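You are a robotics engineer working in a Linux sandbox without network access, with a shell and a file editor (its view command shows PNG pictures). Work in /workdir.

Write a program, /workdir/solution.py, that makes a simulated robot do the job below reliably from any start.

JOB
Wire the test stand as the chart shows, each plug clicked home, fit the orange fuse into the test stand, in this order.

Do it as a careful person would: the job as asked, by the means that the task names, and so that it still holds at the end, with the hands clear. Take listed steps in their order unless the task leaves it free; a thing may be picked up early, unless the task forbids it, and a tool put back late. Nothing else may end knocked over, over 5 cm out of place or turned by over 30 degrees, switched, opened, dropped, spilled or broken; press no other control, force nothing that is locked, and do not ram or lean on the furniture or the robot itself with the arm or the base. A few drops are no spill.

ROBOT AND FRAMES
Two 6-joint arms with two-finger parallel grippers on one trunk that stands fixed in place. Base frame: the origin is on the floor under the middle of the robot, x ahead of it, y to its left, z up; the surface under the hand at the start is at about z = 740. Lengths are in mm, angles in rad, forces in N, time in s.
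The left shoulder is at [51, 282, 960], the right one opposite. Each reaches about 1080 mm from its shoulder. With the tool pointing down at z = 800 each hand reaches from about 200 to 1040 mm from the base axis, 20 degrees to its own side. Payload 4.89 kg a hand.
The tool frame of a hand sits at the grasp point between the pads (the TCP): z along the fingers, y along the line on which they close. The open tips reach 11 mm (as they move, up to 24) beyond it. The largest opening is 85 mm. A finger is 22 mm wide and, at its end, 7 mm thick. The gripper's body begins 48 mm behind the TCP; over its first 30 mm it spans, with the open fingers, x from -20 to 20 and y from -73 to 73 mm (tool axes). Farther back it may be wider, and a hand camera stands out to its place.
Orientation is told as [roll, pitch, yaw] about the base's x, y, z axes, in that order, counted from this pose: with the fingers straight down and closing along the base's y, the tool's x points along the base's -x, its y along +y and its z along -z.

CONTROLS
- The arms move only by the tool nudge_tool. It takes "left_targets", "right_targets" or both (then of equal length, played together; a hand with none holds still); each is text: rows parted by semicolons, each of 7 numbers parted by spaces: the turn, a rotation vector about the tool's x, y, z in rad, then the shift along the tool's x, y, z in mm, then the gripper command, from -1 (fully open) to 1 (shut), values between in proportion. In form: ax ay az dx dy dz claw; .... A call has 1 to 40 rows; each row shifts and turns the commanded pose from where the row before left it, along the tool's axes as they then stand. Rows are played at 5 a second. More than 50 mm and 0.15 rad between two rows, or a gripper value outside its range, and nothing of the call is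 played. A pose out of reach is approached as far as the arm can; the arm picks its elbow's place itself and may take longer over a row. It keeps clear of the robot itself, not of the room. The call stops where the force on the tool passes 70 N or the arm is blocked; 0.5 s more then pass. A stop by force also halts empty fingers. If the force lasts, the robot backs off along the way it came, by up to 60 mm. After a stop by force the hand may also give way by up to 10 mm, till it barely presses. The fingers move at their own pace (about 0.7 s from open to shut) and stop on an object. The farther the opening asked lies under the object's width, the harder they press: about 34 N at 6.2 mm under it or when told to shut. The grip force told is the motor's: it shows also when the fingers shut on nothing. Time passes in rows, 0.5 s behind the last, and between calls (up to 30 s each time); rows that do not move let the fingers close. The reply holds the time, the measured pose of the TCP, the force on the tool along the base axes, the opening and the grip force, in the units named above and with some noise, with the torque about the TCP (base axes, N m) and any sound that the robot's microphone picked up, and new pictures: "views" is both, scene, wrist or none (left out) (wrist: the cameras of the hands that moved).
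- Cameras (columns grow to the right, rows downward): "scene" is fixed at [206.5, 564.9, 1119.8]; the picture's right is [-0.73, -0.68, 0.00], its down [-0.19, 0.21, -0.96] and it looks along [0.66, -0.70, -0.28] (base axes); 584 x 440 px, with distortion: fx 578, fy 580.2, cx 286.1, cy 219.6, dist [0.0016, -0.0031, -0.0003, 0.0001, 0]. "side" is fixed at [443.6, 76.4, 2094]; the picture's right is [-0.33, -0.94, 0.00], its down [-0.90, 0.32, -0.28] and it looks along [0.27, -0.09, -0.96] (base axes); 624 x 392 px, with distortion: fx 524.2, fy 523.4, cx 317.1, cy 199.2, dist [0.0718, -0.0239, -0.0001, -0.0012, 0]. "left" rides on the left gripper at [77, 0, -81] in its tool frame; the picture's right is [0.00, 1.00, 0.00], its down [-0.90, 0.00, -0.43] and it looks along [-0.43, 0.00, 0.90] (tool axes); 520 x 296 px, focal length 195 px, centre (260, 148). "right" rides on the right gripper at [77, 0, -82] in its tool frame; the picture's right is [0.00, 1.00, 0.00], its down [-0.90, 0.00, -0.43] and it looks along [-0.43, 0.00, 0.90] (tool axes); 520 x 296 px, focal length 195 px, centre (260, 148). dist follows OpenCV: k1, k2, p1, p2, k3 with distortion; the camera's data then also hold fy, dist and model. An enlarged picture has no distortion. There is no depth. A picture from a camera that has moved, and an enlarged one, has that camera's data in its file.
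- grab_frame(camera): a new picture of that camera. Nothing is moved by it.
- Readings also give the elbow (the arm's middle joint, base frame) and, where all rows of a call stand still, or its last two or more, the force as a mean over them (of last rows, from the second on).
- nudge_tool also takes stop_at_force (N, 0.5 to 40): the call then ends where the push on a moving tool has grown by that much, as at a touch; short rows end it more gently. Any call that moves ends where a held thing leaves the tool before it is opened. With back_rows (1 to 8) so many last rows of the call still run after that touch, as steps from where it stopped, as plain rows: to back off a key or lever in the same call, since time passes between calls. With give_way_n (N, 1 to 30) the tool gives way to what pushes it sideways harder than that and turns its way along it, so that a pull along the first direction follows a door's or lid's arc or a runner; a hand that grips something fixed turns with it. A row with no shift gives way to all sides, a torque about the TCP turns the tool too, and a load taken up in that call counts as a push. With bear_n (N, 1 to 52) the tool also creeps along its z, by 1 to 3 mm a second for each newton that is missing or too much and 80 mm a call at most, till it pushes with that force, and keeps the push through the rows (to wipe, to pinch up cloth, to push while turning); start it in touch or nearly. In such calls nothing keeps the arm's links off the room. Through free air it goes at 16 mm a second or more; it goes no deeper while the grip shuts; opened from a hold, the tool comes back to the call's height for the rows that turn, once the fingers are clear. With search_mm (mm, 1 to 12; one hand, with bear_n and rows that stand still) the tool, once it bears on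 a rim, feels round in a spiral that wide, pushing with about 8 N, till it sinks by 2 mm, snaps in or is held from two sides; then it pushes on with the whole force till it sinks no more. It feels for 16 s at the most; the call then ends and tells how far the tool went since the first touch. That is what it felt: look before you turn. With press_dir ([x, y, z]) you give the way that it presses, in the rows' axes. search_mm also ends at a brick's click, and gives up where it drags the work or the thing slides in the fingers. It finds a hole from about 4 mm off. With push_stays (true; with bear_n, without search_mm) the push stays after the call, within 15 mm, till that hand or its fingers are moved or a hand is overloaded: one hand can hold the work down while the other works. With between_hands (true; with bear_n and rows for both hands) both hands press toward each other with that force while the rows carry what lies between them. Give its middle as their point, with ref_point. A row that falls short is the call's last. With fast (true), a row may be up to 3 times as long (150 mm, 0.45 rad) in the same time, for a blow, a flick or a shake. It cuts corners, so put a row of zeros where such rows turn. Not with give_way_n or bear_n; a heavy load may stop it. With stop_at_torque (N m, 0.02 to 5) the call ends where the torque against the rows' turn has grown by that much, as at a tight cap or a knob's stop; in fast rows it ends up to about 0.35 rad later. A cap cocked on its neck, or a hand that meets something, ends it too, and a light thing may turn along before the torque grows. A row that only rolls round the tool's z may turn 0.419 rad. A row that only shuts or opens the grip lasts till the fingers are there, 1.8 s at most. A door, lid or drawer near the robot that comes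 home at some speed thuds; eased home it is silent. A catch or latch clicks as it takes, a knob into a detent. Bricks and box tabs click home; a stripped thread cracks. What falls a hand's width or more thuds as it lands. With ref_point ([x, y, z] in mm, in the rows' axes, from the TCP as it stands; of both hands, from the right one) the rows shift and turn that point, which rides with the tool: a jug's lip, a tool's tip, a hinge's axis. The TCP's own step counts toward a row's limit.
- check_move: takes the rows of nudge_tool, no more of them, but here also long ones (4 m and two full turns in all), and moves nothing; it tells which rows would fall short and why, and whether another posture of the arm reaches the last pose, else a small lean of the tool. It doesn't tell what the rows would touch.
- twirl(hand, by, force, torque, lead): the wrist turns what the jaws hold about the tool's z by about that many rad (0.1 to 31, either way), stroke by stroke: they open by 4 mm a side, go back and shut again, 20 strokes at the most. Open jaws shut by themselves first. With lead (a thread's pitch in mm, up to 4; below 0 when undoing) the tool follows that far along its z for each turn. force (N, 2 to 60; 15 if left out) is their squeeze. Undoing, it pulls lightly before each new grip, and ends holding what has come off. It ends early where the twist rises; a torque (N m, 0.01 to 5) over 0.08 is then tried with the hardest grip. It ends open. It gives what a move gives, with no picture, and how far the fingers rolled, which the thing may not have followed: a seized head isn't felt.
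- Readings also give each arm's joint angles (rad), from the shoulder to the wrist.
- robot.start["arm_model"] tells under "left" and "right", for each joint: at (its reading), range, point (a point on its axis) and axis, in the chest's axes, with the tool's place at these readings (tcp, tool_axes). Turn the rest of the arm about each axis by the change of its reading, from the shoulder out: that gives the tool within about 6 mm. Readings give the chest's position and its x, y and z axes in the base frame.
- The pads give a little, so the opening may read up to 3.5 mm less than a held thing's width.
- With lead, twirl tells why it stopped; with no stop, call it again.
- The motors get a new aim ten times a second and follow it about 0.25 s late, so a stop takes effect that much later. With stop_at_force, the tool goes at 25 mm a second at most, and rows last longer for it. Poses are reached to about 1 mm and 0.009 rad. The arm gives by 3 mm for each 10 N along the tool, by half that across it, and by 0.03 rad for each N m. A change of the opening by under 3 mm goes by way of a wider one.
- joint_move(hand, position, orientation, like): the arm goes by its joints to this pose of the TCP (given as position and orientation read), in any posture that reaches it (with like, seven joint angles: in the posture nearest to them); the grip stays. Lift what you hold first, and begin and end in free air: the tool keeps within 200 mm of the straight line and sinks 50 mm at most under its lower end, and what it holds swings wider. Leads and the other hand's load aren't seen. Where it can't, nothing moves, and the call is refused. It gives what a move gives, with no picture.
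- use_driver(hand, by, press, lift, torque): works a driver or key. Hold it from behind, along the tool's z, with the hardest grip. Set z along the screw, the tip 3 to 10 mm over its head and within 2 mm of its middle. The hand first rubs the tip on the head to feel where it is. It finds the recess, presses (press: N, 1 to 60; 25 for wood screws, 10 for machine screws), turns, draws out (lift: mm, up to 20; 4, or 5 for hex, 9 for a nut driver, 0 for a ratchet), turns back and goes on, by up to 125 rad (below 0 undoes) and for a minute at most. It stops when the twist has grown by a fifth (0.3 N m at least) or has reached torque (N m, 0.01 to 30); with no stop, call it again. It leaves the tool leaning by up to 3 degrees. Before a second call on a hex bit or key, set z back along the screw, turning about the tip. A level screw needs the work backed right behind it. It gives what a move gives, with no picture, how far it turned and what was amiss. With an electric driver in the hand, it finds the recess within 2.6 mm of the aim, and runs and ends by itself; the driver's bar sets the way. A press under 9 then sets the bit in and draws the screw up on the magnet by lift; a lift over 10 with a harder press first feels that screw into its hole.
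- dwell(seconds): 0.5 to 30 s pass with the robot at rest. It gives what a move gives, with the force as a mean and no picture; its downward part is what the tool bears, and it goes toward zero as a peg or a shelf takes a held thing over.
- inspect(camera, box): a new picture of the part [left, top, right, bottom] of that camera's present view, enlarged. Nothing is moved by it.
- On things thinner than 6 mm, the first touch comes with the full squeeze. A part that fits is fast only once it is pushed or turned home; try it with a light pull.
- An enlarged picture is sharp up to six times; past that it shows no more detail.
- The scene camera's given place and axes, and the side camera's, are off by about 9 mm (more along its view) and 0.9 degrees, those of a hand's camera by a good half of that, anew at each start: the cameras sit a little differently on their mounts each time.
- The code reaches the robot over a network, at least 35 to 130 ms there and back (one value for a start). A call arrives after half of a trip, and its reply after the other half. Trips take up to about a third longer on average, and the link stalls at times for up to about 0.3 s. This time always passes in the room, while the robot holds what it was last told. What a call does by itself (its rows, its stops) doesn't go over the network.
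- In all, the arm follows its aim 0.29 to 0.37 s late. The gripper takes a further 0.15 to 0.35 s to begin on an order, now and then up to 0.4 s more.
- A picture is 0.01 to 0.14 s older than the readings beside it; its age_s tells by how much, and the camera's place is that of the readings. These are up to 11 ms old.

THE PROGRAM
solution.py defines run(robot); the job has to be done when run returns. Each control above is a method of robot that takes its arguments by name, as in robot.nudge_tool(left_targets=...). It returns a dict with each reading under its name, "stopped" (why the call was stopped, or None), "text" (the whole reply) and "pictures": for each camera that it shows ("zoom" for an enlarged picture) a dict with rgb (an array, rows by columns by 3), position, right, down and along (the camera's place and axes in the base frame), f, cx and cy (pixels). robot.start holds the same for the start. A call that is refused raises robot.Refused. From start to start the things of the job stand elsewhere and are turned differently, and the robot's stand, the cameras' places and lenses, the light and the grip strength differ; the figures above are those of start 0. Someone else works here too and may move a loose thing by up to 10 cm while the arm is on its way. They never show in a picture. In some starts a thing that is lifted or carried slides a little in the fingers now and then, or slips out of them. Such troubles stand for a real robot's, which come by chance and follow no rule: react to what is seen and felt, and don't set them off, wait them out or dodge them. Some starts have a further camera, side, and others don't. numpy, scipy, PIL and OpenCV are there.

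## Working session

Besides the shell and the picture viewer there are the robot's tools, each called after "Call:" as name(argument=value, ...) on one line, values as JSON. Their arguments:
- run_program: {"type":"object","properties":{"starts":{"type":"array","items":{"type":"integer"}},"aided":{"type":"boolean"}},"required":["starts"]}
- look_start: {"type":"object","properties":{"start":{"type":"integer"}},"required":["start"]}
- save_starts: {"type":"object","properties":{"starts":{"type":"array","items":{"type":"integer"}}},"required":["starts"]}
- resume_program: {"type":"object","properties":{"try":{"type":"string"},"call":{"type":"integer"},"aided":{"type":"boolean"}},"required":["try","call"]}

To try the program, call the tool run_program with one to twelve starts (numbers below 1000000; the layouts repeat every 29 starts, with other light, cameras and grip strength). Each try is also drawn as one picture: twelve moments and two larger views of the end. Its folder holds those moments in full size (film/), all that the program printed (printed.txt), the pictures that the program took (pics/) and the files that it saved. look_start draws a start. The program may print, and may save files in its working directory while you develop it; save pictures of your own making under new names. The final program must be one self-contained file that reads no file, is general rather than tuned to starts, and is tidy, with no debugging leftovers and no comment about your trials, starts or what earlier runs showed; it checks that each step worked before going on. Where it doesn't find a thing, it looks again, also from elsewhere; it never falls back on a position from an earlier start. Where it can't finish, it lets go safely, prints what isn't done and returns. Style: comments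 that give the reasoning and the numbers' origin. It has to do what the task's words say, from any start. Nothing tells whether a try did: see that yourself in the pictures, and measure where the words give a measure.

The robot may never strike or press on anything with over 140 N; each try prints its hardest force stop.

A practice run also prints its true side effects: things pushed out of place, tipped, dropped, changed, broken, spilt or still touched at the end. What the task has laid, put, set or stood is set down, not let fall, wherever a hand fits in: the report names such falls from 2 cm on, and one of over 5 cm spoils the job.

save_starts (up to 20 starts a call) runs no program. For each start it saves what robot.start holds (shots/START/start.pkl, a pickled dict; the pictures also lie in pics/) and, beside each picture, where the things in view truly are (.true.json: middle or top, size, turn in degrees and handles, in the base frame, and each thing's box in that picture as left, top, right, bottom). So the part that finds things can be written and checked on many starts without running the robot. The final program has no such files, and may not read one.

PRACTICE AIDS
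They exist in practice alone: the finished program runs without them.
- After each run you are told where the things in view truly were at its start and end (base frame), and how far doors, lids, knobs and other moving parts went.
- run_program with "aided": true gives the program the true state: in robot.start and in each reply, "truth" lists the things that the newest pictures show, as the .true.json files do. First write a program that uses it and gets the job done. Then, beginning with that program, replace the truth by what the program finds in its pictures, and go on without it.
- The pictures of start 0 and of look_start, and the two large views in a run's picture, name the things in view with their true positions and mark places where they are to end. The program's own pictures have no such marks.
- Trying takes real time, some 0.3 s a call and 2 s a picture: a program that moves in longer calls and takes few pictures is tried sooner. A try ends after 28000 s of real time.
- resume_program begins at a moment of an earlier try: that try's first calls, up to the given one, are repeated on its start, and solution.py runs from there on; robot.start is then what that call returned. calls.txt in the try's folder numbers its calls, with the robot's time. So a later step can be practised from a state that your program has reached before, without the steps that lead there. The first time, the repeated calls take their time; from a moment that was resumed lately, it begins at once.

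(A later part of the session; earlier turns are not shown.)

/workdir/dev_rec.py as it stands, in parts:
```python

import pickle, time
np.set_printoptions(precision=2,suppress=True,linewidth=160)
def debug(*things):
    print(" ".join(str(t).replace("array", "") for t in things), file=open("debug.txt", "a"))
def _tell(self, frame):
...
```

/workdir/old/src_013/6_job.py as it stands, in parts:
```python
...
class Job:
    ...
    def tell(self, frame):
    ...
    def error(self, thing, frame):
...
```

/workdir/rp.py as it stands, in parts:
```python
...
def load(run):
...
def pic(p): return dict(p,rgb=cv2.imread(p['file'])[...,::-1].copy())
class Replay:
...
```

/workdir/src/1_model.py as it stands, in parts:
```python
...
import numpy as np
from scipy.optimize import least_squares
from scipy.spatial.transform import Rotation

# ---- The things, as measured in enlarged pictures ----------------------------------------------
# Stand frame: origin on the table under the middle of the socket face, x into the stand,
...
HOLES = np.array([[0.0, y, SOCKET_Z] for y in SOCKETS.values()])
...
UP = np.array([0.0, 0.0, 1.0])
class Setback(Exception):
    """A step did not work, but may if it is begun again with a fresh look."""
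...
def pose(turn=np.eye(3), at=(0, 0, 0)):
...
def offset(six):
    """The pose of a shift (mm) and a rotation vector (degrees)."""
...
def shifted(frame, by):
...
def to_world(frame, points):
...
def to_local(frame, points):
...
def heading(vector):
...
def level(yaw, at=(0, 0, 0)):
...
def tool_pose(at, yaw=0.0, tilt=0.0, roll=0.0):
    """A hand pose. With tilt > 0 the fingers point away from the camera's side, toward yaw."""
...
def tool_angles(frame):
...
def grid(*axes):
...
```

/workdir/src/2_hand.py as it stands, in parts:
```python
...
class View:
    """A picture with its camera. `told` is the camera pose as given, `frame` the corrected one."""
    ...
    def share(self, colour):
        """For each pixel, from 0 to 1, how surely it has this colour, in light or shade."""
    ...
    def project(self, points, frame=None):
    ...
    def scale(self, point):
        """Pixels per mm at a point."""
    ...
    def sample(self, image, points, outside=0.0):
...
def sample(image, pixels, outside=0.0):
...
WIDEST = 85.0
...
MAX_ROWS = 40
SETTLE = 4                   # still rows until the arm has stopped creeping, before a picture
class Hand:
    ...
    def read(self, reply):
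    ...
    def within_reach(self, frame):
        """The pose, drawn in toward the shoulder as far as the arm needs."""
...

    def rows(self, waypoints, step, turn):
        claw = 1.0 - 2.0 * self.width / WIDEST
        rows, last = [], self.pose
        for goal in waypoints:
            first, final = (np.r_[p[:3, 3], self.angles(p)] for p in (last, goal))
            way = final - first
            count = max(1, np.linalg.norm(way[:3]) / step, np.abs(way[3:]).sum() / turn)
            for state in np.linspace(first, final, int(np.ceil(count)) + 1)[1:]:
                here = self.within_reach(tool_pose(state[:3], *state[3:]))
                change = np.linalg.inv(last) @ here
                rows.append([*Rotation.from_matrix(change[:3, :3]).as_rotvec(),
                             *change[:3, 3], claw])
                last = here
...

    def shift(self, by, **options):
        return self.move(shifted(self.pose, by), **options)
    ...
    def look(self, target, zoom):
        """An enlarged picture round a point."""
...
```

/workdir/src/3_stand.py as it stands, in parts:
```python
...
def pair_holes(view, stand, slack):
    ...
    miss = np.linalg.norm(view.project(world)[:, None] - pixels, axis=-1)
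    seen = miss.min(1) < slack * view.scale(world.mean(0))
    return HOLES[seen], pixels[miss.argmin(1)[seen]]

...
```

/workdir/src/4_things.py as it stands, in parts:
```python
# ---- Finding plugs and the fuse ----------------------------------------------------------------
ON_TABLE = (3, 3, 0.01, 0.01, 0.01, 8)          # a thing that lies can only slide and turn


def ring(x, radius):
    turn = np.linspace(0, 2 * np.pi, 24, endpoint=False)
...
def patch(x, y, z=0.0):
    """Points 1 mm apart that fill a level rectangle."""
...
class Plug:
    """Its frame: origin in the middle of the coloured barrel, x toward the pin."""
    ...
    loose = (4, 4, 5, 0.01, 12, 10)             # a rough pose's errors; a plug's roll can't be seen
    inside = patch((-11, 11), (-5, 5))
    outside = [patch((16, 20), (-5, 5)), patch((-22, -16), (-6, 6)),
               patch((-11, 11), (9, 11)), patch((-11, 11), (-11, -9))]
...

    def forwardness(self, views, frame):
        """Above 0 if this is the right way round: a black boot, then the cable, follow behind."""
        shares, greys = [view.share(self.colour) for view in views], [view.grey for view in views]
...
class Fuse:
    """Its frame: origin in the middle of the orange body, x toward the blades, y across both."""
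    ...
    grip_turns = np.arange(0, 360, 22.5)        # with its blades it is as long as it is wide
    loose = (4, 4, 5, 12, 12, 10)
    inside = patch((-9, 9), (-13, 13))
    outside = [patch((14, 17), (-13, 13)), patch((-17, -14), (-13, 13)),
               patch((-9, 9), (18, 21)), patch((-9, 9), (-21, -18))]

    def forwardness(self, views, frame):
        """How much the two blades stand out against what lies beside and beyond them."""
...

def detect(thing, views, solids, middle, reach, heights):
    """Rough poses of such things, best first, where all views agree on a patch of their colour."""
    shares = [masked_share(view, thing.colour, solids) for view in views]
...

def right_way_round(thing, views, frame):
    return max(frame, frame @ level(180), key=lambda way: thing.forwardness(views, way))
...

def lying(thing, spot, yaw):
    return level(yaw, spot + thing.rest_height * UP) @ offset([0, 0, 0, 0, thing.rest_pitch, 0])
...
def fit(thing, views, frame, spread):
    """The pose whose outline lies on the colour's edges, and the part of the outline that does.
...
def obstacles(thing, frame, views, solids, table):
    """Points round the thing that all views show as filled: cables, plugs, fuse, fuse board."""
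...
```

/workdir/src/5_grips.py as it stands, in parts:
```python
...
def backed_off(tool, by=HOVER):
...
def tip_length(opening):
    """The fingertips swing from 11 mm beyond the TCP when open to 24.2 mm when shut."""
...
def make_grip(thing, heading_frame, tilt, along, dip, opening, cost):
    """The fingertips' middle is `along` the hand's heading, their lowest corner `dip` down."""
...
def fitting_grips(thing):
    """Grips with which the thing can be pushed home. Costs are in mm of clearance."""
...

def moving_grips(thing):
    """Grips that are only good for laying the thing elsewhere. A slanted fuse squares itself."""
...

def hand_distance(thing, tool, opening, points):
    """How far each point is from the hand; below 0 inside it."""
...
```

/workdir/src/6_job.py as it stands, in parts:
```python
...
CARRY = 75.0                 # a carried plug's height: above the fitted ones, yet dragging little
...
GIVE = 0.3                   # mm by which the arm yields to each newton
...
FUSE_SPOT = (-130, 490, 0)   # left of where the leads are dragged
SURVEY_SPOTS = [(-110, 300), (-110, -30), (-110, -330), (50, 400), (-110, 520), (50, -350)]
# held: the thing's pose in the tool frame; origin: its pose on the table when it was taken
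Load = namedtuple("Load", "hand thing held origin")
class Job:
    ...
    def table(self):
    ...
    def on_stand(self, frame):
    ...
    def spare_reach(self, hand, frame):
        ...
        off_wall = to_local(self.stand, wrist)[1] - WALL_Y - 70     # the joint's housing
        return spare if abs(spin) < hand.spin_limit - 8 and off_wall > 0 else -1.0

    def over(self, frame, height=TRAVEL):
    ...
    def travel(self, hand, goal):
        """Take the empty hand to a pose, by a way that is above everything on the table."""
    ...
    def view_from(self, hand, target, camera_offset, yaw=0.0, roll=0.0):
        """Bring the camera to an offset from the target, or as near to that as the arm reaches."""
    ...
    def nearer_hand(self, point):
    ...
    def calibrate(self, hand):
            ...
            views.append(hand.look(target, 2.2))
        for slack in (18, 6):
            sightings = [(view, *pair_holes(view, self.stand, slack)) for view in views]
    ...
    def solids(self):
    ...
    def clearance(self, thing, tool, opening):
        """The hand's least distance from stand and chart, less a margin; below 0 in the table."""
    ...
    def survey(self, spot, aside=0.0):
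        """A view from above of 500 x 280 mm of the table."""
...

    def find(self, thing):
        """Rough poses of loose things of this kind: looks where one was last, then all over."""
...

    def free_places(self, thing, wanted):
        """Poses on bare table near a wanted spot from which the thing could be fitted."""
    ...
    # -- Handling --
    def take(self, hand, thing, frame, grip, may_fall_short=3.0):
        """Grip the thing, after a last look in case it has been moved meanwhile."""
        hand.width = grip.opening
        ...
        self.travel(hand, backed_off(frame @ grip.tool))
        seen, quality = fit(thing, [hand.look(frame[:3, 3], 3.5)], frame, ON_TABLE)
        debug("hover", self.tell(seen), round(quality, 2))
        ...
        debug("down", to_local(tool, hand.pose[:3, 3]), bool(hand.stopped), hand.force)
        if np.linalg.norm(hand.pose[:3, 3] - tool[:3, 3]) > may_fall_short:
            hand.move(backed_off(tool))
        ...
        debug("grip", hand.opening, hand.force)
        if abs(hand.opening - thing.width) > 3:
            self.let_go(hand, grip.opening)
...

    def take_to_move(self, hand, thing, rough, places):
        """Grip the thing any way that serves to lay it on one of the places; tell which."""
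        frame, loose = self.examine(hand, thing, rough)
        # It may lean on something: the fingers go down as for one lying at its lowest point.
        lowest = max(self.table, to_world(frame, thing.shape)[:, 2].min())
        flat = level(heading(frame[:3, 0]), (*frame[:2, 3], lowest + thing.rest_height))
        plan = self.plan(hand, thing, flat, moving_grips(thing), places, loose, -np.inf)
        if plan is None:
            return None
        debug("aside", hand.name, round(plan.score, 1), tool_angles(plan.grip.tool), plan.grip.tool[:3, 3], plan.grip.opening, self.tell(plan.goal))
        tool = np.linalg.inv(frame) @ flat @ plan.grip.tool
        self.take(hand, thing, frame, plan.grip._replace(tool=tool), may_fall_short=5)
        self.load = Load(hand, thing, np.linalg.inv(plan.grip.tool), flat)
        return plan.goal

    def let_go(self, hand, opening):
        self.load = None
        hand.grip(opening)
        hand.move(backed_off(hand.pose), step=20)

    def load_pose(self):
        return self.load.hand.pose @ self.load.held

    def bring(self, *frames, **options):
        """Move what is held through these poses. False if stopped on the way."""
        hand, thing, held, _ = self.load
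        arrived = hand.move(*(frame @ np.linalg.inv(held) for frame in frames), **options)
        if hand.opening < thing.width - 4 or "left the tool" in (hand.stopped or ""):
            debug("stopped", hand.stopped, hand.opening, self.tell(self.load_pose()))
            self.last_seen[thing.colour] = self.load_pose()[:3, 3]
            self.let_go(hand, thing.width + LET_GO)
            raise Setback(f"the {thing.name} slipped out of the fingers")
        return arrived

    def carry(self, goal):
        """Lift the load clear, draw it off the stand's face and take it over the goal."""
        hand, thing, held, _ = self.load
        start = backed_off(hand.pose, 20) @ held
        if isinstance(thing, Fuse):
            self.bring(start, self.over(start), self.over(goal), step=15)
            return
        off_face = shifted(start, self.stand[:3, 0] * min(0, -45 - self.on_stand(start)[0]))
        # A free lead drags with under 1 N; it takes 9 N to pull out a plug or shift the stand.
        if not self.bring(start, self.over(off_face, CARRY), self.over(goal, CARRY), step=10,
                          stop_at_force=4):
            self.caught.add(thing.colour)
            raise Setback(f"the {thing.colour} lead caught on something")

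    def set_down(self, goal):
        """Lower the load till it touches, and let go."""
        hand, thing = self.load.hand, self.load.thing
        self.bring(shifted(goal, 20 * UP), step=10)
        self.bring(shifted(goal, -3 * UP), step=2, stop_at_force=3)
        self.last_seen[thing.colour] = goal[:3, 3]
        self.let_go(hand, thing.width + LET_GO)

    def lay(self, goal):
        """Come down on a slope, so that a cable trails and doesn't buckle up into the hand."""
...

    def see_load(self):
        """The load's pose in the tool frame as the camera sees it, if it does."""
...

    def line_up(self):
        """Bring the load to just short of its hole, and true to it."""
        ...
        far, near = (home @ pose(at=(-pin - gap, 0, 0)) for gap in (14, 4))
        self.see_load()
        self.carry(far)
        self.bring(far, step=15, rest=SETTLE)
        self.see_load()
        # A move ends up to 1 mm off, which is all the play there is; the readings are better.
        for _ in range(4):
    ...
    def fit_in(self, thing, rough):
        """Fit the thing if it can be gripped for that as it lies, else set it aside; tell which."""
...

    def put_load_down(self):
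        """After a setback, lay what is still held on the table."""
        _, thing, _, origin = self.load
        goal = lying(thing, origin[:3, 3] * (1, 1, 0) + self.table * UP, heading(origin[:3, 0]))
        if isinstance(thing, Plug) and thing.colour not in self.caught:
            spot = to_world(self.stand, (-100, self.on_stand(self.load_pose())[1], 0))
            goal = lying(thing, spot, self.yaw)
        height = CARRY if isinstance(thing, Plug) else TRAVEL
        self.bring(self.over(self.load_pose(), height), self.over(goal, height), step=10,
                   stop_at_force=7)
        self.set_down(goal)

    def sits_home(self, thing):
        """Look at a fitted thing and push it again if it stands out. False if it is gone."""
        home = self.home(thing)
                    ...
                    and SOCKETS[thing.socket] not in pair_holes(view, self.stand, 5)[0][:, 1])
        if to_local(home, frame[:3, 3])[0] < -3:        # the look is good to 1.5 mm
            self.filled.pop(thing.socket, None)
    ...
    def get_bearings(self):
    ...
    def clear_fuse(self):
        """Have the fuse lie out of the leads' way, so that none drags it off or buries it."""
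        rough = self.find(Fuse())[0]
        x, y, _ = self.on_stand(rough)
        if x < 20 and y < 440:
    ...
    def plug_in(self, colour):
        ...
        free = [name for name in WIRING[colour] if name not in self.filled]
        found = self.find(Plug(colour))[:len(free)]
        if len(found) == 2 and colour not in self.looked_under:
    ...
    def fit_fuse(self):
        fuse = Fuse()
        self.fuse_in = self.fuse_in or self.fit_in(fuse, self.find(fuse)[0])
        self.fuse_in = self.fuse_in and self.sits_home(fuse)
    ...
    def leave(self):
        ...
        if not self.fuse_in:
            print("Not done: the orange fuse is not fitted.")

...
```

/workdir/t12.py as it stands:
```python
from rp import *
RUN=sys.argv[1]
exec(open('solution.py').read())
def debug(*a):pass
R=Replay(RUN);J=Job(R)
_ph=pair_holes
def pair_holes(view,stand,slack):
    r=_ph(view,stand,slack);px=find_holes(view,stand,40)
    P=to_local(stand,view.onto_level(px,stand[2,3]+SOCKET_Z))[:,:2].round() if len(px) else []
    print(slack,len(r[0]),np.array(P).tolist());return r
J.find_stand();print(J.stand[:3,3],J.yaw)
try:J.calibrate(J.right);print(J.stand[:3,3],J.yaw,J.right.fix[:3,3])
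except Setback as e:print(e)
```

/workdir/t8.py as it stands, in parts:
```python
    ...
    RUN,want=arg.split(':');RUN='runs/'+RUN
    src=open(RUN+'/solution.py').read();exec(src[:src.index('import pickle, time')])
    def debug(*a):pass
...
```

```bash
cd /workdir && cp -r src old/src_014 && cat > ed.py <<'EOF'
def sub(f,a,b):
    f='/workdir/src/'+f;s=open(f).read();assert s.count(a)==1,(f,a,s.count(a));open(f,'w').write(s.replace(a,b))
def cut(f,a,b,new):
    "replace from the start of a up to the start of b"
    f='/workdir/src/'+f;s=open(f).read();assert s.count(a)==1,(f,a,s.count(a));i=s.index(a);j=s.index(b,i+1) if b else len(s);open(f,'w').write(s[:i]+new+s[j:])
EOF
python3 - <<'EOF'
from ed import *
M,H,S,T,G,J='1_model.py 2_hand.py 3_stand.py 4_things.py 5_grips.py 6_job.py'.split()
sub(M,'from scipy.optimize','from scipy.ndimage import maximum_filter1d, uniform_filter\nfrom scipy.optimize')
cut(H,'    def rows(self','    def shift(self','''    def way(self, start, goal, step, turn):
        """Evenly spaced tool poses after start, up to the goal."""
        first, final = (np.r_[frame[:3, 3], self.angles(frame)] for frame in (start, goal))
        change = final - first
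        count = max(1, np.linalg.norm(change[:3]) / step, np.abs(change[3:]).sum() / turn)
        return [self.within_reach(tool_pose(state[:3], *state[3:]))
                for state in np.linspace(first, final, int(np.ceil(count)) + 1)[1:]]

    def move(self, *waypoints, step=35.0, turn=8.4, rest=0, **options):
        """Go through the waypoints, reckoned from the measured pose. False if stopped."""
        poses = [self.pose]
        for goal in waypoints:
            poses += self.way(poses[-1], goal, step, turn)
        poses += poses[-1:] * rest
        rows = []
        for before, after in zip(poses, poses[1:]):
            change = np.linalg.inv(before) @ after
            row = [*Rotation.from_matrix(change[:3, :3]).as_rotvec(), *change[:3, 3],
                   1.0 - 2.0 * self.width / WIDEST]
            rows.append(" ".join(f"{value:.5f}" for value in row))
        for first in range(0, len(rows), MAX_ROWS):
            targets = {self.name + "_targets": ";".join(rows[first:first + MAX_ROWS])}
            self.read(self.robot.nudge_tool(**targets, **options))
            if self.stopped:
                return False
        return True

''')
sub(S,'''    seen = miss.min(1) < slack * view.scale(world.mean(0))
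''','''    mutual = miss.argmin(0)[miss.argmin(1)] == np.arange(len(HOLES))
    seen = mutual & (miss.min(1) < slack * view.scale(world.mean(0)))
''')
sub(J,'for slack in (18, 6):','for slack in (32, 14, 6):       # two uncalibrated cameras may differ by 25 mm')
sub(T,'''ON_TABLE = (3, 3, 0.01, 0.01, 0.01, 8)          # a thing that lies can only slide and turn


''','''def on_table(frame):
    """How far a pose may be off, in its own axes, if the thing can only slide and turn."""
    upright = np.abs(frame[2, :3]) > 0.7
    return np.r_[np.where(upright, 0.01, 3), np.where(upright, 8, 0.01)]


''')
sub(T,'''    inside = patch((-11, 11), (-5, 5))
''','''    body = patch((-half_length, half_length), (-radius, radius))    # where pads can touch it
    inside = patch((-11, 11), (-5, 5))
''')
cut(T,'    loose = (4, 4, 5, 12, 12, 10)','    def forwardness(self, views, frame):\n        """How much','''    loose = (4, 4, 5, 12, 12, 10)
    body = grid(np.linspace(-11, 11, 12), np.linspace(-14.2, 14.2, 15), (-4, 0, 4)).reshape(-1, 3)

''')
sub(T,'''def detect(thing, views, solids, middle, reach, heights):
    """Rough poses of such things,''','''def detect(thing, views, solids, middle, reach, heights):
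    """Rough poses of such plugs,''')
cut(T,'def right_way_round','def lying(','''def locate_fuse(views, stand, middle, reach):
    """The middle of the orange lump that all views agree on, on the table or the stand, or None."""
    cells = grid(*(np.arange(m - r, m + r, 3) for m, r in zip(middle, reach)),
                 stand[2, 3] + np.arange(-9, 135, 3))
    agreed = np.min([view.sample(view.share("orange"), cells) for view in views], axis=0) > 0.5
    x, y, z = np.moveaxis(to_local(stand, cells), -1, 0)
    agreed &= ~((x > 150) & (z > 40))                           # the chart shows a fuse too
    agreed &= ~((np.abs(x - 59) < 58) & (np.abs(y) < 232) & (z < 17))   # the board is brown
    density = uniform_filter(agreed.astype(float), 7)
    if density.max() < 0.2:                                     # the fuse fills 0.45 or more
        return None
    peak = cells[np.unravel_index(density.argmax(), density.shape)]
    return cells[agreed & (np.linalg.norm(cells - peak, axis=-1) < 30)].mean(0)


def orient_fuse(views, middle):
    """Rough poses, whichever way up, in which the fuse looks as wide as it does in all views."""
    turns = Rotation.random(4000, 0).as_matrix()
    turns = turns[turns[:, 2, 2] > 0]                           # its two faces are alike
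    angles = np.linspace(0, np.pi, 8, endpoint=False)
    ways = np.array([np.cos(angles), np.sin(angles)])
    misfit = np.zeros(len(turns))
    for view in views:
        pixels = np.argwhere(view.share("orange") > 0.5)[:, ::-1]
        pixels = pixels[np.linalg.norm(pixels - view.project(middle), axis=1)
                        < 26 * view.scale(middle)]
        if len(pixels):
            model = view.project(middle + Fuse.shape @ turns.transpose(0, 2, 1))
            misfit += np.abs(np.ptp(model @ ways, axis=1) - np.ptp(pixels @ ways, axis=0)).sum(1)
    return [pose(turn, middle) for turn in turns[np.argsort(misfit)[:6]]]


def right_way_round(thing, views, frame):
    return max(frame, frame @ level(180), key=lambda way: thing.forwardness(views, way))


def measure(thing, views, guesses, table):
    """The exact pose from rough ones and views from several sides, and how well it fits."""
    frame, _ = max((fit(thing, views, guess, thing.loose) for guess in guesses),
                   key=lambda result: result[1])
    frame, quality = fit(thing, views, right_way_round(thing, views, frame), thing.loose)
    # Height and lean are seen to about 1 mm and 3 degrees only; the table gives them far better.
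    flat = lying(thing, (*frame[:2, 3], table), heading(frame[:3, 0]))
    flat, flat_quality = fit(thing, views, flat, on_table(flat))
    if frame[2, 3] < flat[2, 3] + 2.5 and flat_quality > 0.85 * quality:
        return flat, flat_quality
    return frame, quality


def settled(thing, frame, table):
    """The pose that a leaning thing would have if it sank onto a face, at its lowest point."""
    axis = np.abs(frame[2, :3]).argmax()
    lean, _ = Rotation.align_vectors([UP], [frame[:3, axis] * np.sign(frame[2, axis])])
    result = pose(lean.as_matrix() @ frame[:3, :3], frame[:3, 3])
    lowest, bottom = (to_world(at, thing.shape)[:, 2].min() for at in (frame, result))
    return shifted(result, UP * (max(lowest, table) - bottom))


''')
cut(G,'def moving_grips','def hand_distance','''def turning_grips(fuse):
    """Grips that turn a fuse between standing and lying: the fitting one, from every edge."""
    grip = min(fitting_grips(fuse), key=lambda grip: grip.cost)
    return [grip._replace(tool=offset([0, 0, 0, face, 0, 0]) @ level(turn) @ grip.tool)
            for face, turn in product((0, 180), (0, 90, 180, 270))]


def hold_depth(thing, tool):
    """How far inside its pad's edges the thing touches, on the worse side."""
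    x, y, z = to_local(tool, thing.body).T
    depth = np.minimum(11 - np.abs(x), tip_length(thing.width) - z)
    return min(depth[side * y > (side * y).max() - 1].max() for side in (-1, 1))


def moving_grips(thing):
    """Grips that are only good for laying the thing elsewhere. A slanted fuse squares itself."""
    grips = []
    for turn in thing.grip_turns:
        across = to_local(level(turn), thing.whole)[:, 1]
        heading_frame = level(turn) @ pose(at=(0, (across.min() + across.max()) / 2, 0))
        slant = 2 * abs(np.sin(np.radians(2 * turn))) + abs(np.sin(np.radians(turn)))
        for tilt, along, higher, gap in product((0, 15, -15, 28, 42), (0, -5, 5, -9, 9), (0, 2, 4),
                                                (13, 6)):
            # A leaning finger holds near its lowest corner, so that is brought toward the middle.
            grip = make_grip(thing, heading_frame, tilt, along + 0.15 * tilt,
                             thing.rest_height - 1 - higher, np.ptp(across) + gap,
                             slant + 0.04 * abs(tilt) + 0.03 * along ** 2 + 0.2 * (13 - gap))
            depth = hold_depth(thing, grip.tool)
            if depth > 1.4:
                grips.append(grip._replace(cost=grip.cost + max(0.0, 5.5 - depth)))
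    return grips


def raking_grips(thing):
    """Shut fingers that lean back, their lowest corner as far beyond the thing as may be."""
    return [make_grip(thing, pose(at=(0, aside, 0)), tilt, beyond + 11 * np.cos(np.radians(tilt)),
                      thing.rest_height - 2.5, 0, 0.03 * tilt + 0.3 * abs(aside) - 0.4 * beyond)
            for tilt, beyond, aside
            in product((20, 35, 50), np.arange(-4, thing.width / 2 + 9, 3), (0, 6, -6))]


''')
sub(J,'''SURVEY_SPOTS = [(-110, 300), (-110, -30), (-110, -330), (50, 400), (-110, 520), (50, -350)]''',
'''SURVEY_SPOTS = [(-110, 300), (-110, -30), (-110, -330), (50, 400), (-110, 520), (50, 80), (50, -330)]''')
sub(J,'''        return spare if abs(spin) < hand.spin_limit - 8 and off_wall > 0 else -1.0''',
'''        downward = frame[2, 2] < -0.5
        return spare if abs(spin) < hand.spin_limit - 8 and off_wall > 0 and downward else -1.0''')
cut(J,'    def find(self, thing)','    def free_places','''    def spots(self, colour):
        """Where to look for a thing: where it was last, then all over."""
        spots = [to_world(self.stand, (x, y, 0)) for x, y in SURVEY_SPOTS]
        if colour in self.last_seen:
            spots.insert(0, np.array([*self.last_seen[colour][:2], self.table]))
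        return spots

    def find_plugs(self, colour):
        """Rough poses of the loose plugs of a lead."""
        for aside, spot in product((0, 130, -130), self.spots(colour)):
            found = detect(Plug(colour), [self.survey(spot, aside)], self.solids(), spot,
                           (170, 280), [self.table + Plug.rest_height])
            if found:
                self.last_seen[colour] = np.mean([frame[:3, 3] for frame in found], axis=0)
                return found
        raise Setback(f"no loose {colour} plug was found")

    def find_fuse(self):
        """The fuse's pose. It takes two views to find: after a fall it may be at any height."""
        for sides, spot in product(((-50, 60), (70, 170), (-170, -70)), self.spots(Fuse.colour)):
            middle = locate_fuse([self.survey(spot, aside) for aside in sides], self.stand, spot,
                                 (170, 280))
            if middle is not None:
                self.last_seen[Fuse.colour] = middle
                return self.examine(self.nearer_hand(middle), Fuse(), pose(at=middle))[0]
        raise Setback("the orange fuse was not found")

    def examine(self, hand, thing, rough):
        """The thing's exact pose and the loose points round it, from three close views."""
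        middle = rough[:3, 3]
        x, y, _ = self.on_stand(rough)
        aside = 60 * np.sign(y) * (x > -10)         # beside the stand, look past it
        aside += (0, 35, -35)[self.setbacks % 3]    # after a setback, from elsewhere
        views = []
        for back, side in ((50, 75), (150, 0), (50, -75)):
            self.view_from(hand, middle, (-back, side + aside, 210))
            views.append(hand.look(middle, 2.4))
        if isinstance(thing, Plug):
            heights = self.table + thing.rest_height + np.array([0, 5, 10, 16, 24, 33])
            guesses = sorted(detect(thing, views, self.solids(), middle, (55, 55), heights),
                             key=lambda frame: np.linalg.norm(frame[:2, 3] - middle[:2]))[:1]
        else:
            middle = locate_fuse(views, self.stand, middle, (55, 55))
            guesses = [] if middle is None else orient_fuse(views, middle)
        if not guesses:
            raise Setback(f"the {thing.name} is no longer where it was seen")
        frame, quality = measure(thing, views, guesses, self.table)
        debug("examine", thing.name, self.tell(frame), round(quality, 2), self.error(thing, frame))
        if quality < 0.45:
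            raise Setback(f"the {thing.name} was not seen clearly")
        return frame, obstacles(thing, frame, views, self.solids(), self.table)

''')
sub(J,'def take(self, hand, thing, frame, grip, may_fall_short=3.0):\n        """Grip the thing, after a last look in case it has been moved meanwhile."""',
 'def take(self, hand, thing, frame, grip, slack=3.0):\n        """Grip the thing, after a last look in case it has been moved meanwhile.\n\n        The fingers may stop short, or close on something thinner, by slack.\n        """')
sub(J,'frame, ON_TABLE)','frame, on_table(frame))')
sub(J,'> may_fall_short:','> min(slack, 5):')
sub(J,'if abs(hand.opening - thing.width) > 3:','if not max(thing.width - slack, 8) < hand.opening < thing.width + 3:')
cut(J,'    def take_to_move','    def let_go','''    def take_to_move(self, hand, thing, rough, places):
        """Grip the thing any way that serves to lay it on one of the places; tell which."""
        frame, loose = self.examine(hand, thing, rough)
        resting, grips = settled(thing, frame, self.table), moving_grips(thing)
        if resting[2, 2] < 0.5:
            grips = turning_grips(thing)
            places = places + [place @ offset([0, 0, 0, 180, 0, 0]) for place in places]
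        plan = self.plan(hand, thing, resting, grips, places, loose, -np.inf)
        x, y, z = self.on_stand(resting)
        if (plan is None or plan.score < -6) and -65 < x < 0 and abs(y) < 250 and z < 25:
            self.rake(hand, thing, frame)
            raise Setback(f"the {thing.name} had to be drawn off the stand first")
        if plan is None:
            return None
        debug("aside", hand.name, round(plan.score, 1), tool_angles(plan.grip.tool), plan.grip.tool[:3, 3], round(plan.grip.opening), self.tell(plan.goal))
        tool = np.linalg.inv(frame) @ resting @ plan.grip.tool
        self.take(hand, thing, frame, plan.grip._replace(tool=tool), slack=9)
        self.load = Load(hand, thing, np.linalg.inv(plan.grip.tool), resting)
        return plan.goal

    def rake(self, hand, thing, frame):
        """Draw a thing off the stand's face with shut fingers: behind it, or else on top of it."""
        spot = level(self.yaw, (*frame[:2, 3], self.table + thing.rest_height))
        outward = -55 * self.stand[:3, 0]
        plan = self.plan(hand, thing, spot, raking_grips(thing), [shifted(spot, outward)])
        if plan is None:
            raise Setback(f"the fingers can't get at the {thing.name}")
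        tool = spot @ plan.grip.tool
        above = shifted(tool, 15 * UP)
        hand.width = 0
        self.travel(hand, backed_off(above))
        if hand.move(above, step=5, stop_at_force=6):
            on_top = not hand.move(tool, step=2, stop_at_force=3)
            debug("rake", tool_angles(plan.grip.tool), plan.grip.tool[:3, 3], on_top, hand.pose[2, 3] - tool[2, 3])
            hand.shift(outward - on_top * 4 * GIVE * UP, step=4, stop_at_force=10)
            debug("raked", hand.stopped, hand.force)
        hand.move(backed_off(hand.pose), step=20)

''')
sub(J,'if hand.opening < thing.width - 4 or','if hand.opening < 5 or')
cut(J,'    def carry(self','    def set_down','''    def carry(self, goal):
        """Lift the load clear and take it over the goal, no higher than the way needs."""
        hand, thing, held, _ = self.load
        start = backed_off(hand.pose, 20) @ held
        if isinstance(thing, Fuse):
            ends = [self.over(frame, 55) @ np.linalg.inv(held) for frame in (start, goal)]
            tools = ends[:1] + hand.way(*ends, step=20, turn=8)
            heights = [next((height for height in (70, 95, 120, 135)
                             if self.clearance(thing, self.over(tool, height), thing.width) > 20),
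                            155) for tool in tools]
            self.bring(start, *(self.over(tool, height) @ held for tool, height
                                in zip(tools, maximum_filter1d(heights, 3))), step=25)
            return
        off_face = shifted(start, self.stand[:3, 0] * min(0, -45 - self.on_stand(start)[0]))
        # A free lead drags with under 1 N; it takes 9 N to pull out a plug or shift the stand.
        if not self.bring(start, self.over(off_face, CARRY), self.over(goal, CARRY), step=10,
                          stop_at_force=4):
            self.caught.add(thing.colour)
            raise Setback(f"the {thing.colour} lead caught on something")

''')
cut(J,'    def see_load','    def line_up','')
sub(J,'''        self.see_load()
        self.carry(far)
        self.bring(far, step=15, rest=SETTLE)
        self.see_load()
''','''        self.carry(far)
        self.bring(far, step=15)
        debug("far", self.robot.inspect(camera=self.load.hand.name, box=[208, 130, 312, 190]) and self.error(self.load.thing, self.load_pose()))
''')
cut(J,'    def put_load_down','    def sits_home','''    def put_load_down(self):
        """After a setback, lay what is still held on the table."""
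        _, thing, _, origin = self.load
        if isinstance(thing, Fuse):
            return self.lay(origin)
        goal = origin
        if thing.colour not in self.caught:
            spot = to_world(self.stand, (-100, self.on_stand(self.load_pose())[1], 0))
            goal = lying(thing, spot, self.yaw)
        self.bring(self.over(self.load_pose(), CARRY), self.over(goal, CARRY), step=10,
                   stop_at_force=7)
        self.set_down(goal)

''')
sub(J,'''        if to_local(home, frame[:3, 3])[0] < -3:        # the look is good to 1.5 mm''','''        if to_local(home, frame[:3, 3])[0] < -5:        # far from the open sockets it errs by 3 mm''')
sub(J,'''        rough = self.find(Fuse())[0]
''','''        rough = self.find_fuse()
''')
sub(J,'self.find(Plug(colour))[:len(free)]','self.find_plugs(colour)[:len(free)]')
sub(J,'self.fit_in(fuse, self.find(fuse)[0])','self.fit_in(fuse, self.find_fuse())')
sub('../dev_rec.py','def debug(*things):\n    print(','import builtins\ndef print(*a,**k):\n    if not str(a[0]).startswith("Setback"): builtins.print(*a,**k)\ndef debug(*things):\n    builtins.print(')
EOF
./build.sh; python3 t12.py runs/014_start4 | tail -1; sed -i 's/^    frame=e\[.frame.\];lowest.*/    frame=e["frame"];flat=settled(thing,frame,J.table)/' t10.py; python3 t10.py 013_start8_0 013_start8_1 013_start23_3 013_start25_0 | cut -c1-110
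cat > t13.py <<'EOF'
from rp import *
import time
exec(open('solution.py').read())
# general fuse pose on recorded examine triples, against the truth
for run in sys.argv[1:]:
    log=load(run);start=dict(log[0][2],pictures={c:pic(p) for c,p in log[0][2]['pictures'].items()})
    class R(Replay):pass
    src=open(run+'/solution.py').read();g={};exec(src[:src.index('import pickle, time')],g);g['debug']=lambda *a:0;g['Job'].tell=g['Job'].error=lambda *a:0
    r=Replay(run);J=g['Job'](r);J.get_bearings()
    Z=[(i,kw['camera'],x) for i,(n,kw,x) in enumerate(log) if n=='inspect' and abs(x['pictures']['zoom']['f']/195-2.4)<.08]
    seen=set()
    for k in range(0,len(Z)-2,3):
        t=[t for t in Z[k+1][2]['truth'] if t['name']=='orange fuse'];h=getattr(J,Z[k][1])
        if not t or (tuple(t[0]['centre']),h.name) in seen:continue
        t=t[0];views=[View(pic(x['pictures']['zoom']),h.fix,h.gains) for _,_,x in Z[k:k+3]]
        if max(np.abs(v.project(t['centre'])-(260,148)).max() for v in views)>110: continue
        seen.add((tuple(t['centre']),h.name));t0=time.time()
        m=locate_fuse(views,J.stand,np.array(t['centre'])+(7,-9,0),(55,55))
        if m is None: print(run[5:],Z[k][0],'NONE',t['centre']);continue
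        f,q=measure(Fuse(),views,orient_fuse(views,m),J.table)
        print(run[5:],Z[k][0],'q',round(q,2),'err',(to_world(f,(3.5,0,0))-t['centre']).round(1),'up',f[2,:3].round(1),'tilt',t['tilt'],'z',round(f[2,3]-J.table,1),round(time.time()-t0,1))
EOF
python3 t13.py runs/014_start{37,54,2,3,52,49,10} runs/013_start0
```

```text
[840.23 -33.03 739.87] -2.456645930422908 [ 3.42 -0.09 16.33]
013_start8_0 6 places 0.1
  -6.7 [67.5 -0.   0. ] [ 2.6  -1.08 21.68] 50 cost 3.9 room -2.8 4.6 s
  -6.7 [-112.5   -0.     0. ] [ 2.6  -1.08 21.68] 50 cost 3.9 room -2.8 5.3 s
  -7.1 [ 0. 42.  0.] [-0.41  0.   25.01] 42 cost 7.2 room 0.0 5.8 s
013_start8_1 6 places 0.1
  -0.6 [90. -0.  0.] [ 3.6   5.   21.68] 42 cost 1.8 room 1.1 4.5 s
  -0.6 [-90.  -0.   0.] [ 3.6   5.   21.68] 42 cost 1.8 room 1.1 4.8 s
  -1.5 [67.5 -0.   0. ] [ 2.6  -1.08 23.68] 50 cost 4.0 room 2.5 4.9 s
013_start23_3 5 places 0.3
  -8.1 [ 0. 28.  0.] [-7.12  0.   22.96] 26 cost 4.2 room -3.8 0.8 s
  -8.3 [180. -15.   0.] [-8.99  0.   22.64] 26 cost 4.1 room -4.2 0.7 s
  -8.7 [ 0. 15.  0.] [-8.99  0.   20.64] 26 cost 2.4 room -6.3 0.8 s
013_start25_0 7 places 0.1
  -2.7 [135.  15.   0.] [ 3.83 -1.58 23.72] 52 cost 6.0 room 5.0 3.3 s
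  -2.7 [-45. -15.   0.] [ 3.83 -1.58 23.72] 52 cost 6.0 room 5.0 2.9 s
  -3.7 [135.  -0.   0.] [ 4.66 -2.41 21.68] 52 cost 5.2 room 1.5 2.8 s
014_start37 34 q 0.83 err [0.2 1.1 1.6] up [0.1 0.3 0.9] tilt 88 z 10.1 1.9
014_start37 51 q 0.79 err [ 1.1  1.  -0.1] up [-0.  0.  1.] tilt 88 z 4.8 1.9
014_start37 68 q 0.74 err [ 1.2  1.7 -0.1] up [-0.  0.  1.] tilt 88 z 4.8 1.8
014_start37 158 q 0.76 err [ 0.7  1.7 -0.1] up [-0. -0.  1.] tilt 88 z 4.8 1.8
014_start37 175 q 0.79 err [ 1.   1.3 -0.1] up [-0.  0.  1.] tilt 88 z 4.8 1.8
014_start37 192 q 0.85 err [1.  1.7 1.4] up [ 0.1 -0.   1. ] tilt 88 z 5.9 2.0
014_start37 239 q 0.77 err [ 0.5  0.6 -0.1] up [-0.  0.  1.] tilt 88 z 4.8 1.9
014_start37 362 q 0.8 err [ 1.3  1.1 -0.1] up [-0.  0.  1.] tilt 88 z 4.8 1.8
014_start37 381 q 0.84 err [ 0.9  0.8 -0.1] up [-0.  0.  1.] tilt 88 z 4.8 2.0
014_start37 400 q 0.8 err [ 0.4  1.4 -0.1] up [-0. -0.  1.] tilt 88 z 4.8 1.6
014_start37 421 q 0.86 err [0.2 1.2 0.8] up [ 1.  0. -0.] tilt 180 z 11.1 1.8
014_start54 34 q 0.7 err [ 1.8  0.2 -0.3] up [-0. -0.  1.] tilt 88 z 4.8 1.8
014_start54 51 q 0.78 err [ 0.9 -0.1  1. ] up [-0.1 -0.   1. ] tilt 88 z 6.5 2.0
014_start54 68 q 0.66 err [ 1.3  0.3 -0.3] up [-0.  0.  1.] tilt 88 z 4.8 2.0
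014_start54 118 q 0.77 err [-0.4  0.6  0.7] up [-0.2 -0.1  1. ] tilt 88 z 6.4 1.9
014_start54 173 q 0.66 err [ 1.2 -0.3 -0.3] up [-0. -0.  1.] tilt 88 z 4.8 2.2
014_start2 50 q 0.74 err [-0.6 -1.1 -0.5] up [-0. -0.  1.] tilt 88 z 4.8 1.9
014_start2 257 q 0.81 err [-0.8 -0.8 -0.5] up [-0.  0.  1.] tilt 88 z 4.8 2.2
014_start2 276 q 0.76 err [-1.2 -0.5 -0.5] up [-0. -0.  1.] tilt 88 z 4.8 1.8
014_start2 294 q 0.71 err [-1.3 -0.4 -0.5] up [-0.  0.  1.] tilt 88 z 4.8 1.7
014_start2 314 q 0.82 err [-0.6 -0.7 -0.5] up [-0.  0.  1.] tilt 88 z 4.8 2.0
014_start3 34 q 0.8 err [-0.6 -0.   0.2] up [-0.  0.  1.] tilt 88 z 4.8 1.9
014_start3 328 q 0.86 err [-0.2 -0.6  0.2] up [-0.  0.  1.] tilt 88 z 4.8 1.7
014_start3 346 q 0.82 err [0.2 0.3 0.2] up [-0. -0.  1.] tilt 88 z 4.8 1.7
014_start3 365 q 0.82 err [-0.9 -0.4  1.2] up [-0.5 -0.   0.9] tilt 62 z 9.3 1.9
014_start3 385 q 0.83 err [-0.  -0.1  0.2] up [-0.  0.  1.] tilt 88 z 4.8 2.0
014_start3 405 q 0.81 err [-0.8 -0.1  0.2] up [-0.  0.  1.] tilt 88 z 4.8 1.7
014_start52 400 q 0.83 err [5.2 6.3 0.3] up [0.  0.4 0.9] tilt 88 z 10.1 1.4
014_start52 420 q 0.81 err [ 1.5  0.6 -0.1] up [-0.  0.  1.] tilt 88 z 4.8 1.6
014_start49 229 q 0.73 err [ 0.1 -1.2 -0.2] up [-0. -0.  1.] tilt 88 z 4.8 1.9
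014_start49 249 q 0.87 err [-0.4 -0.4 -0.2] up [-0. -0.  1.] tilt 88 z 4.8 1.6
014_start10 34 q 0.77 err [-1.1  0.8  1.1] up [-0.2 -0.2  1. ] tilt 84 z 9.1 1.7
014_start10 314 q 0.82 err [-0.2  0.9 -0.5] up [-0.  0.  1.] tilt 88 z 4.8 1.6
013_start0 34 q 0.81 err [-0.9  1.4  0.4] up [ 0.1 -0.   1. ] tilt 88 z 13.0 1.6
013_start0 221 q 0.73 err [ 0.3  0.9 -0.1] up [-0. -0.  1.] tilt 88 z 4.8 1.7
```

```bash
cd /workdir; ls; wc -l src/*.py; cat build.sh; cat dev_rec.py
```

```text
base.py
build.sh
cal0.pkl
cl.py
d6.pkl
d6.py
dev_rec.py
e1.py
e2.py
ed.py
g2.py
g3.py
g4.py
g5.py
geo.py
ls.py
mont.py
old
pics
rp.py
runs
s2.py
shots
solution.py
src
start0
stats.py
t1.py
t10.py
t11.py
t12.py
t13.py
t2.py
t3.py
t4.py
t5.py
t6.py
t7.py
t8.py
t9.py
v
zs.py
  112 src/1_model.py
  185 src/2_hand.py
   81 src/3_stand.py
  279 src/4_things.py
  106 src/5_grips.py
  656 src/6_job.py
 1419 total
#!/bin/bash
cd /workdir; cat src/*.py dev_rec.py > solution.py

import pickle, time
np.set_printoptions(precision=2,suppress=True,linewidth=160)
import builtins
def print(*a,**k):
    if not str(a[0]).startswith("Setback"): builtins.print(*a,**k)
def debug(*things):
    builtins.print(" ".join(str(t).replace("array", "") for t in things), file=open("debug.txt", "a"))
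def _tell(self, frame):
    local = np.linalg.inv(self.stand) @ frame
    return local[:3, 3].round(1), Rotation.from_matrix(local[:3, :3]).as_euler("ZYX", True).round(1)
def _error(self, thing, frame):
    truth = [t["centre"] for t in self.robot.truth or [] if t["name"].startswith(thing.colour) and "lead" not in t["name"]]
    centre = to_world(frame, ((thing.nose + (-25 if isinstance(thing, Plug) else -11)) / 2, 0, 0))
    return min((centre - t for t in truth), key=np.linalg.norm).round(1) if truth else None
Job.tell=_tell;Job.error=_error
class Recorder:
    def __init__(s,robot):
        s.r=robot;s.Refused=robot.Refused;s.start=robot.start;s.log=[('start',{},s.strip(robot.start))];s.truth=robot.start.get('truth')
    def strip(s,r):
        r=dict(r);r['pictures']={c:{k:v for k,v in p.items() if k!='rgb'} for c,p in r.get('pictures',{}).items()};return r
    def __getattr__(s,n):
        def f(**kw):
            r=getattr(s.r,n)(**kw);s.log.append((n,kw,s.strip(r)));s.truth=r.get('truth',s.truth);return r
        return f
    def save(s): pickle.dump(s.log,open('log.pkl','wb'))
_run=run
def run(robot):
    rec=Recorder(robot);t=time.time()
    try:_run(rec)
    finally:
        rec.save();print('real',round(time.time()-t),'cpu',round(time.process_time()))
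```

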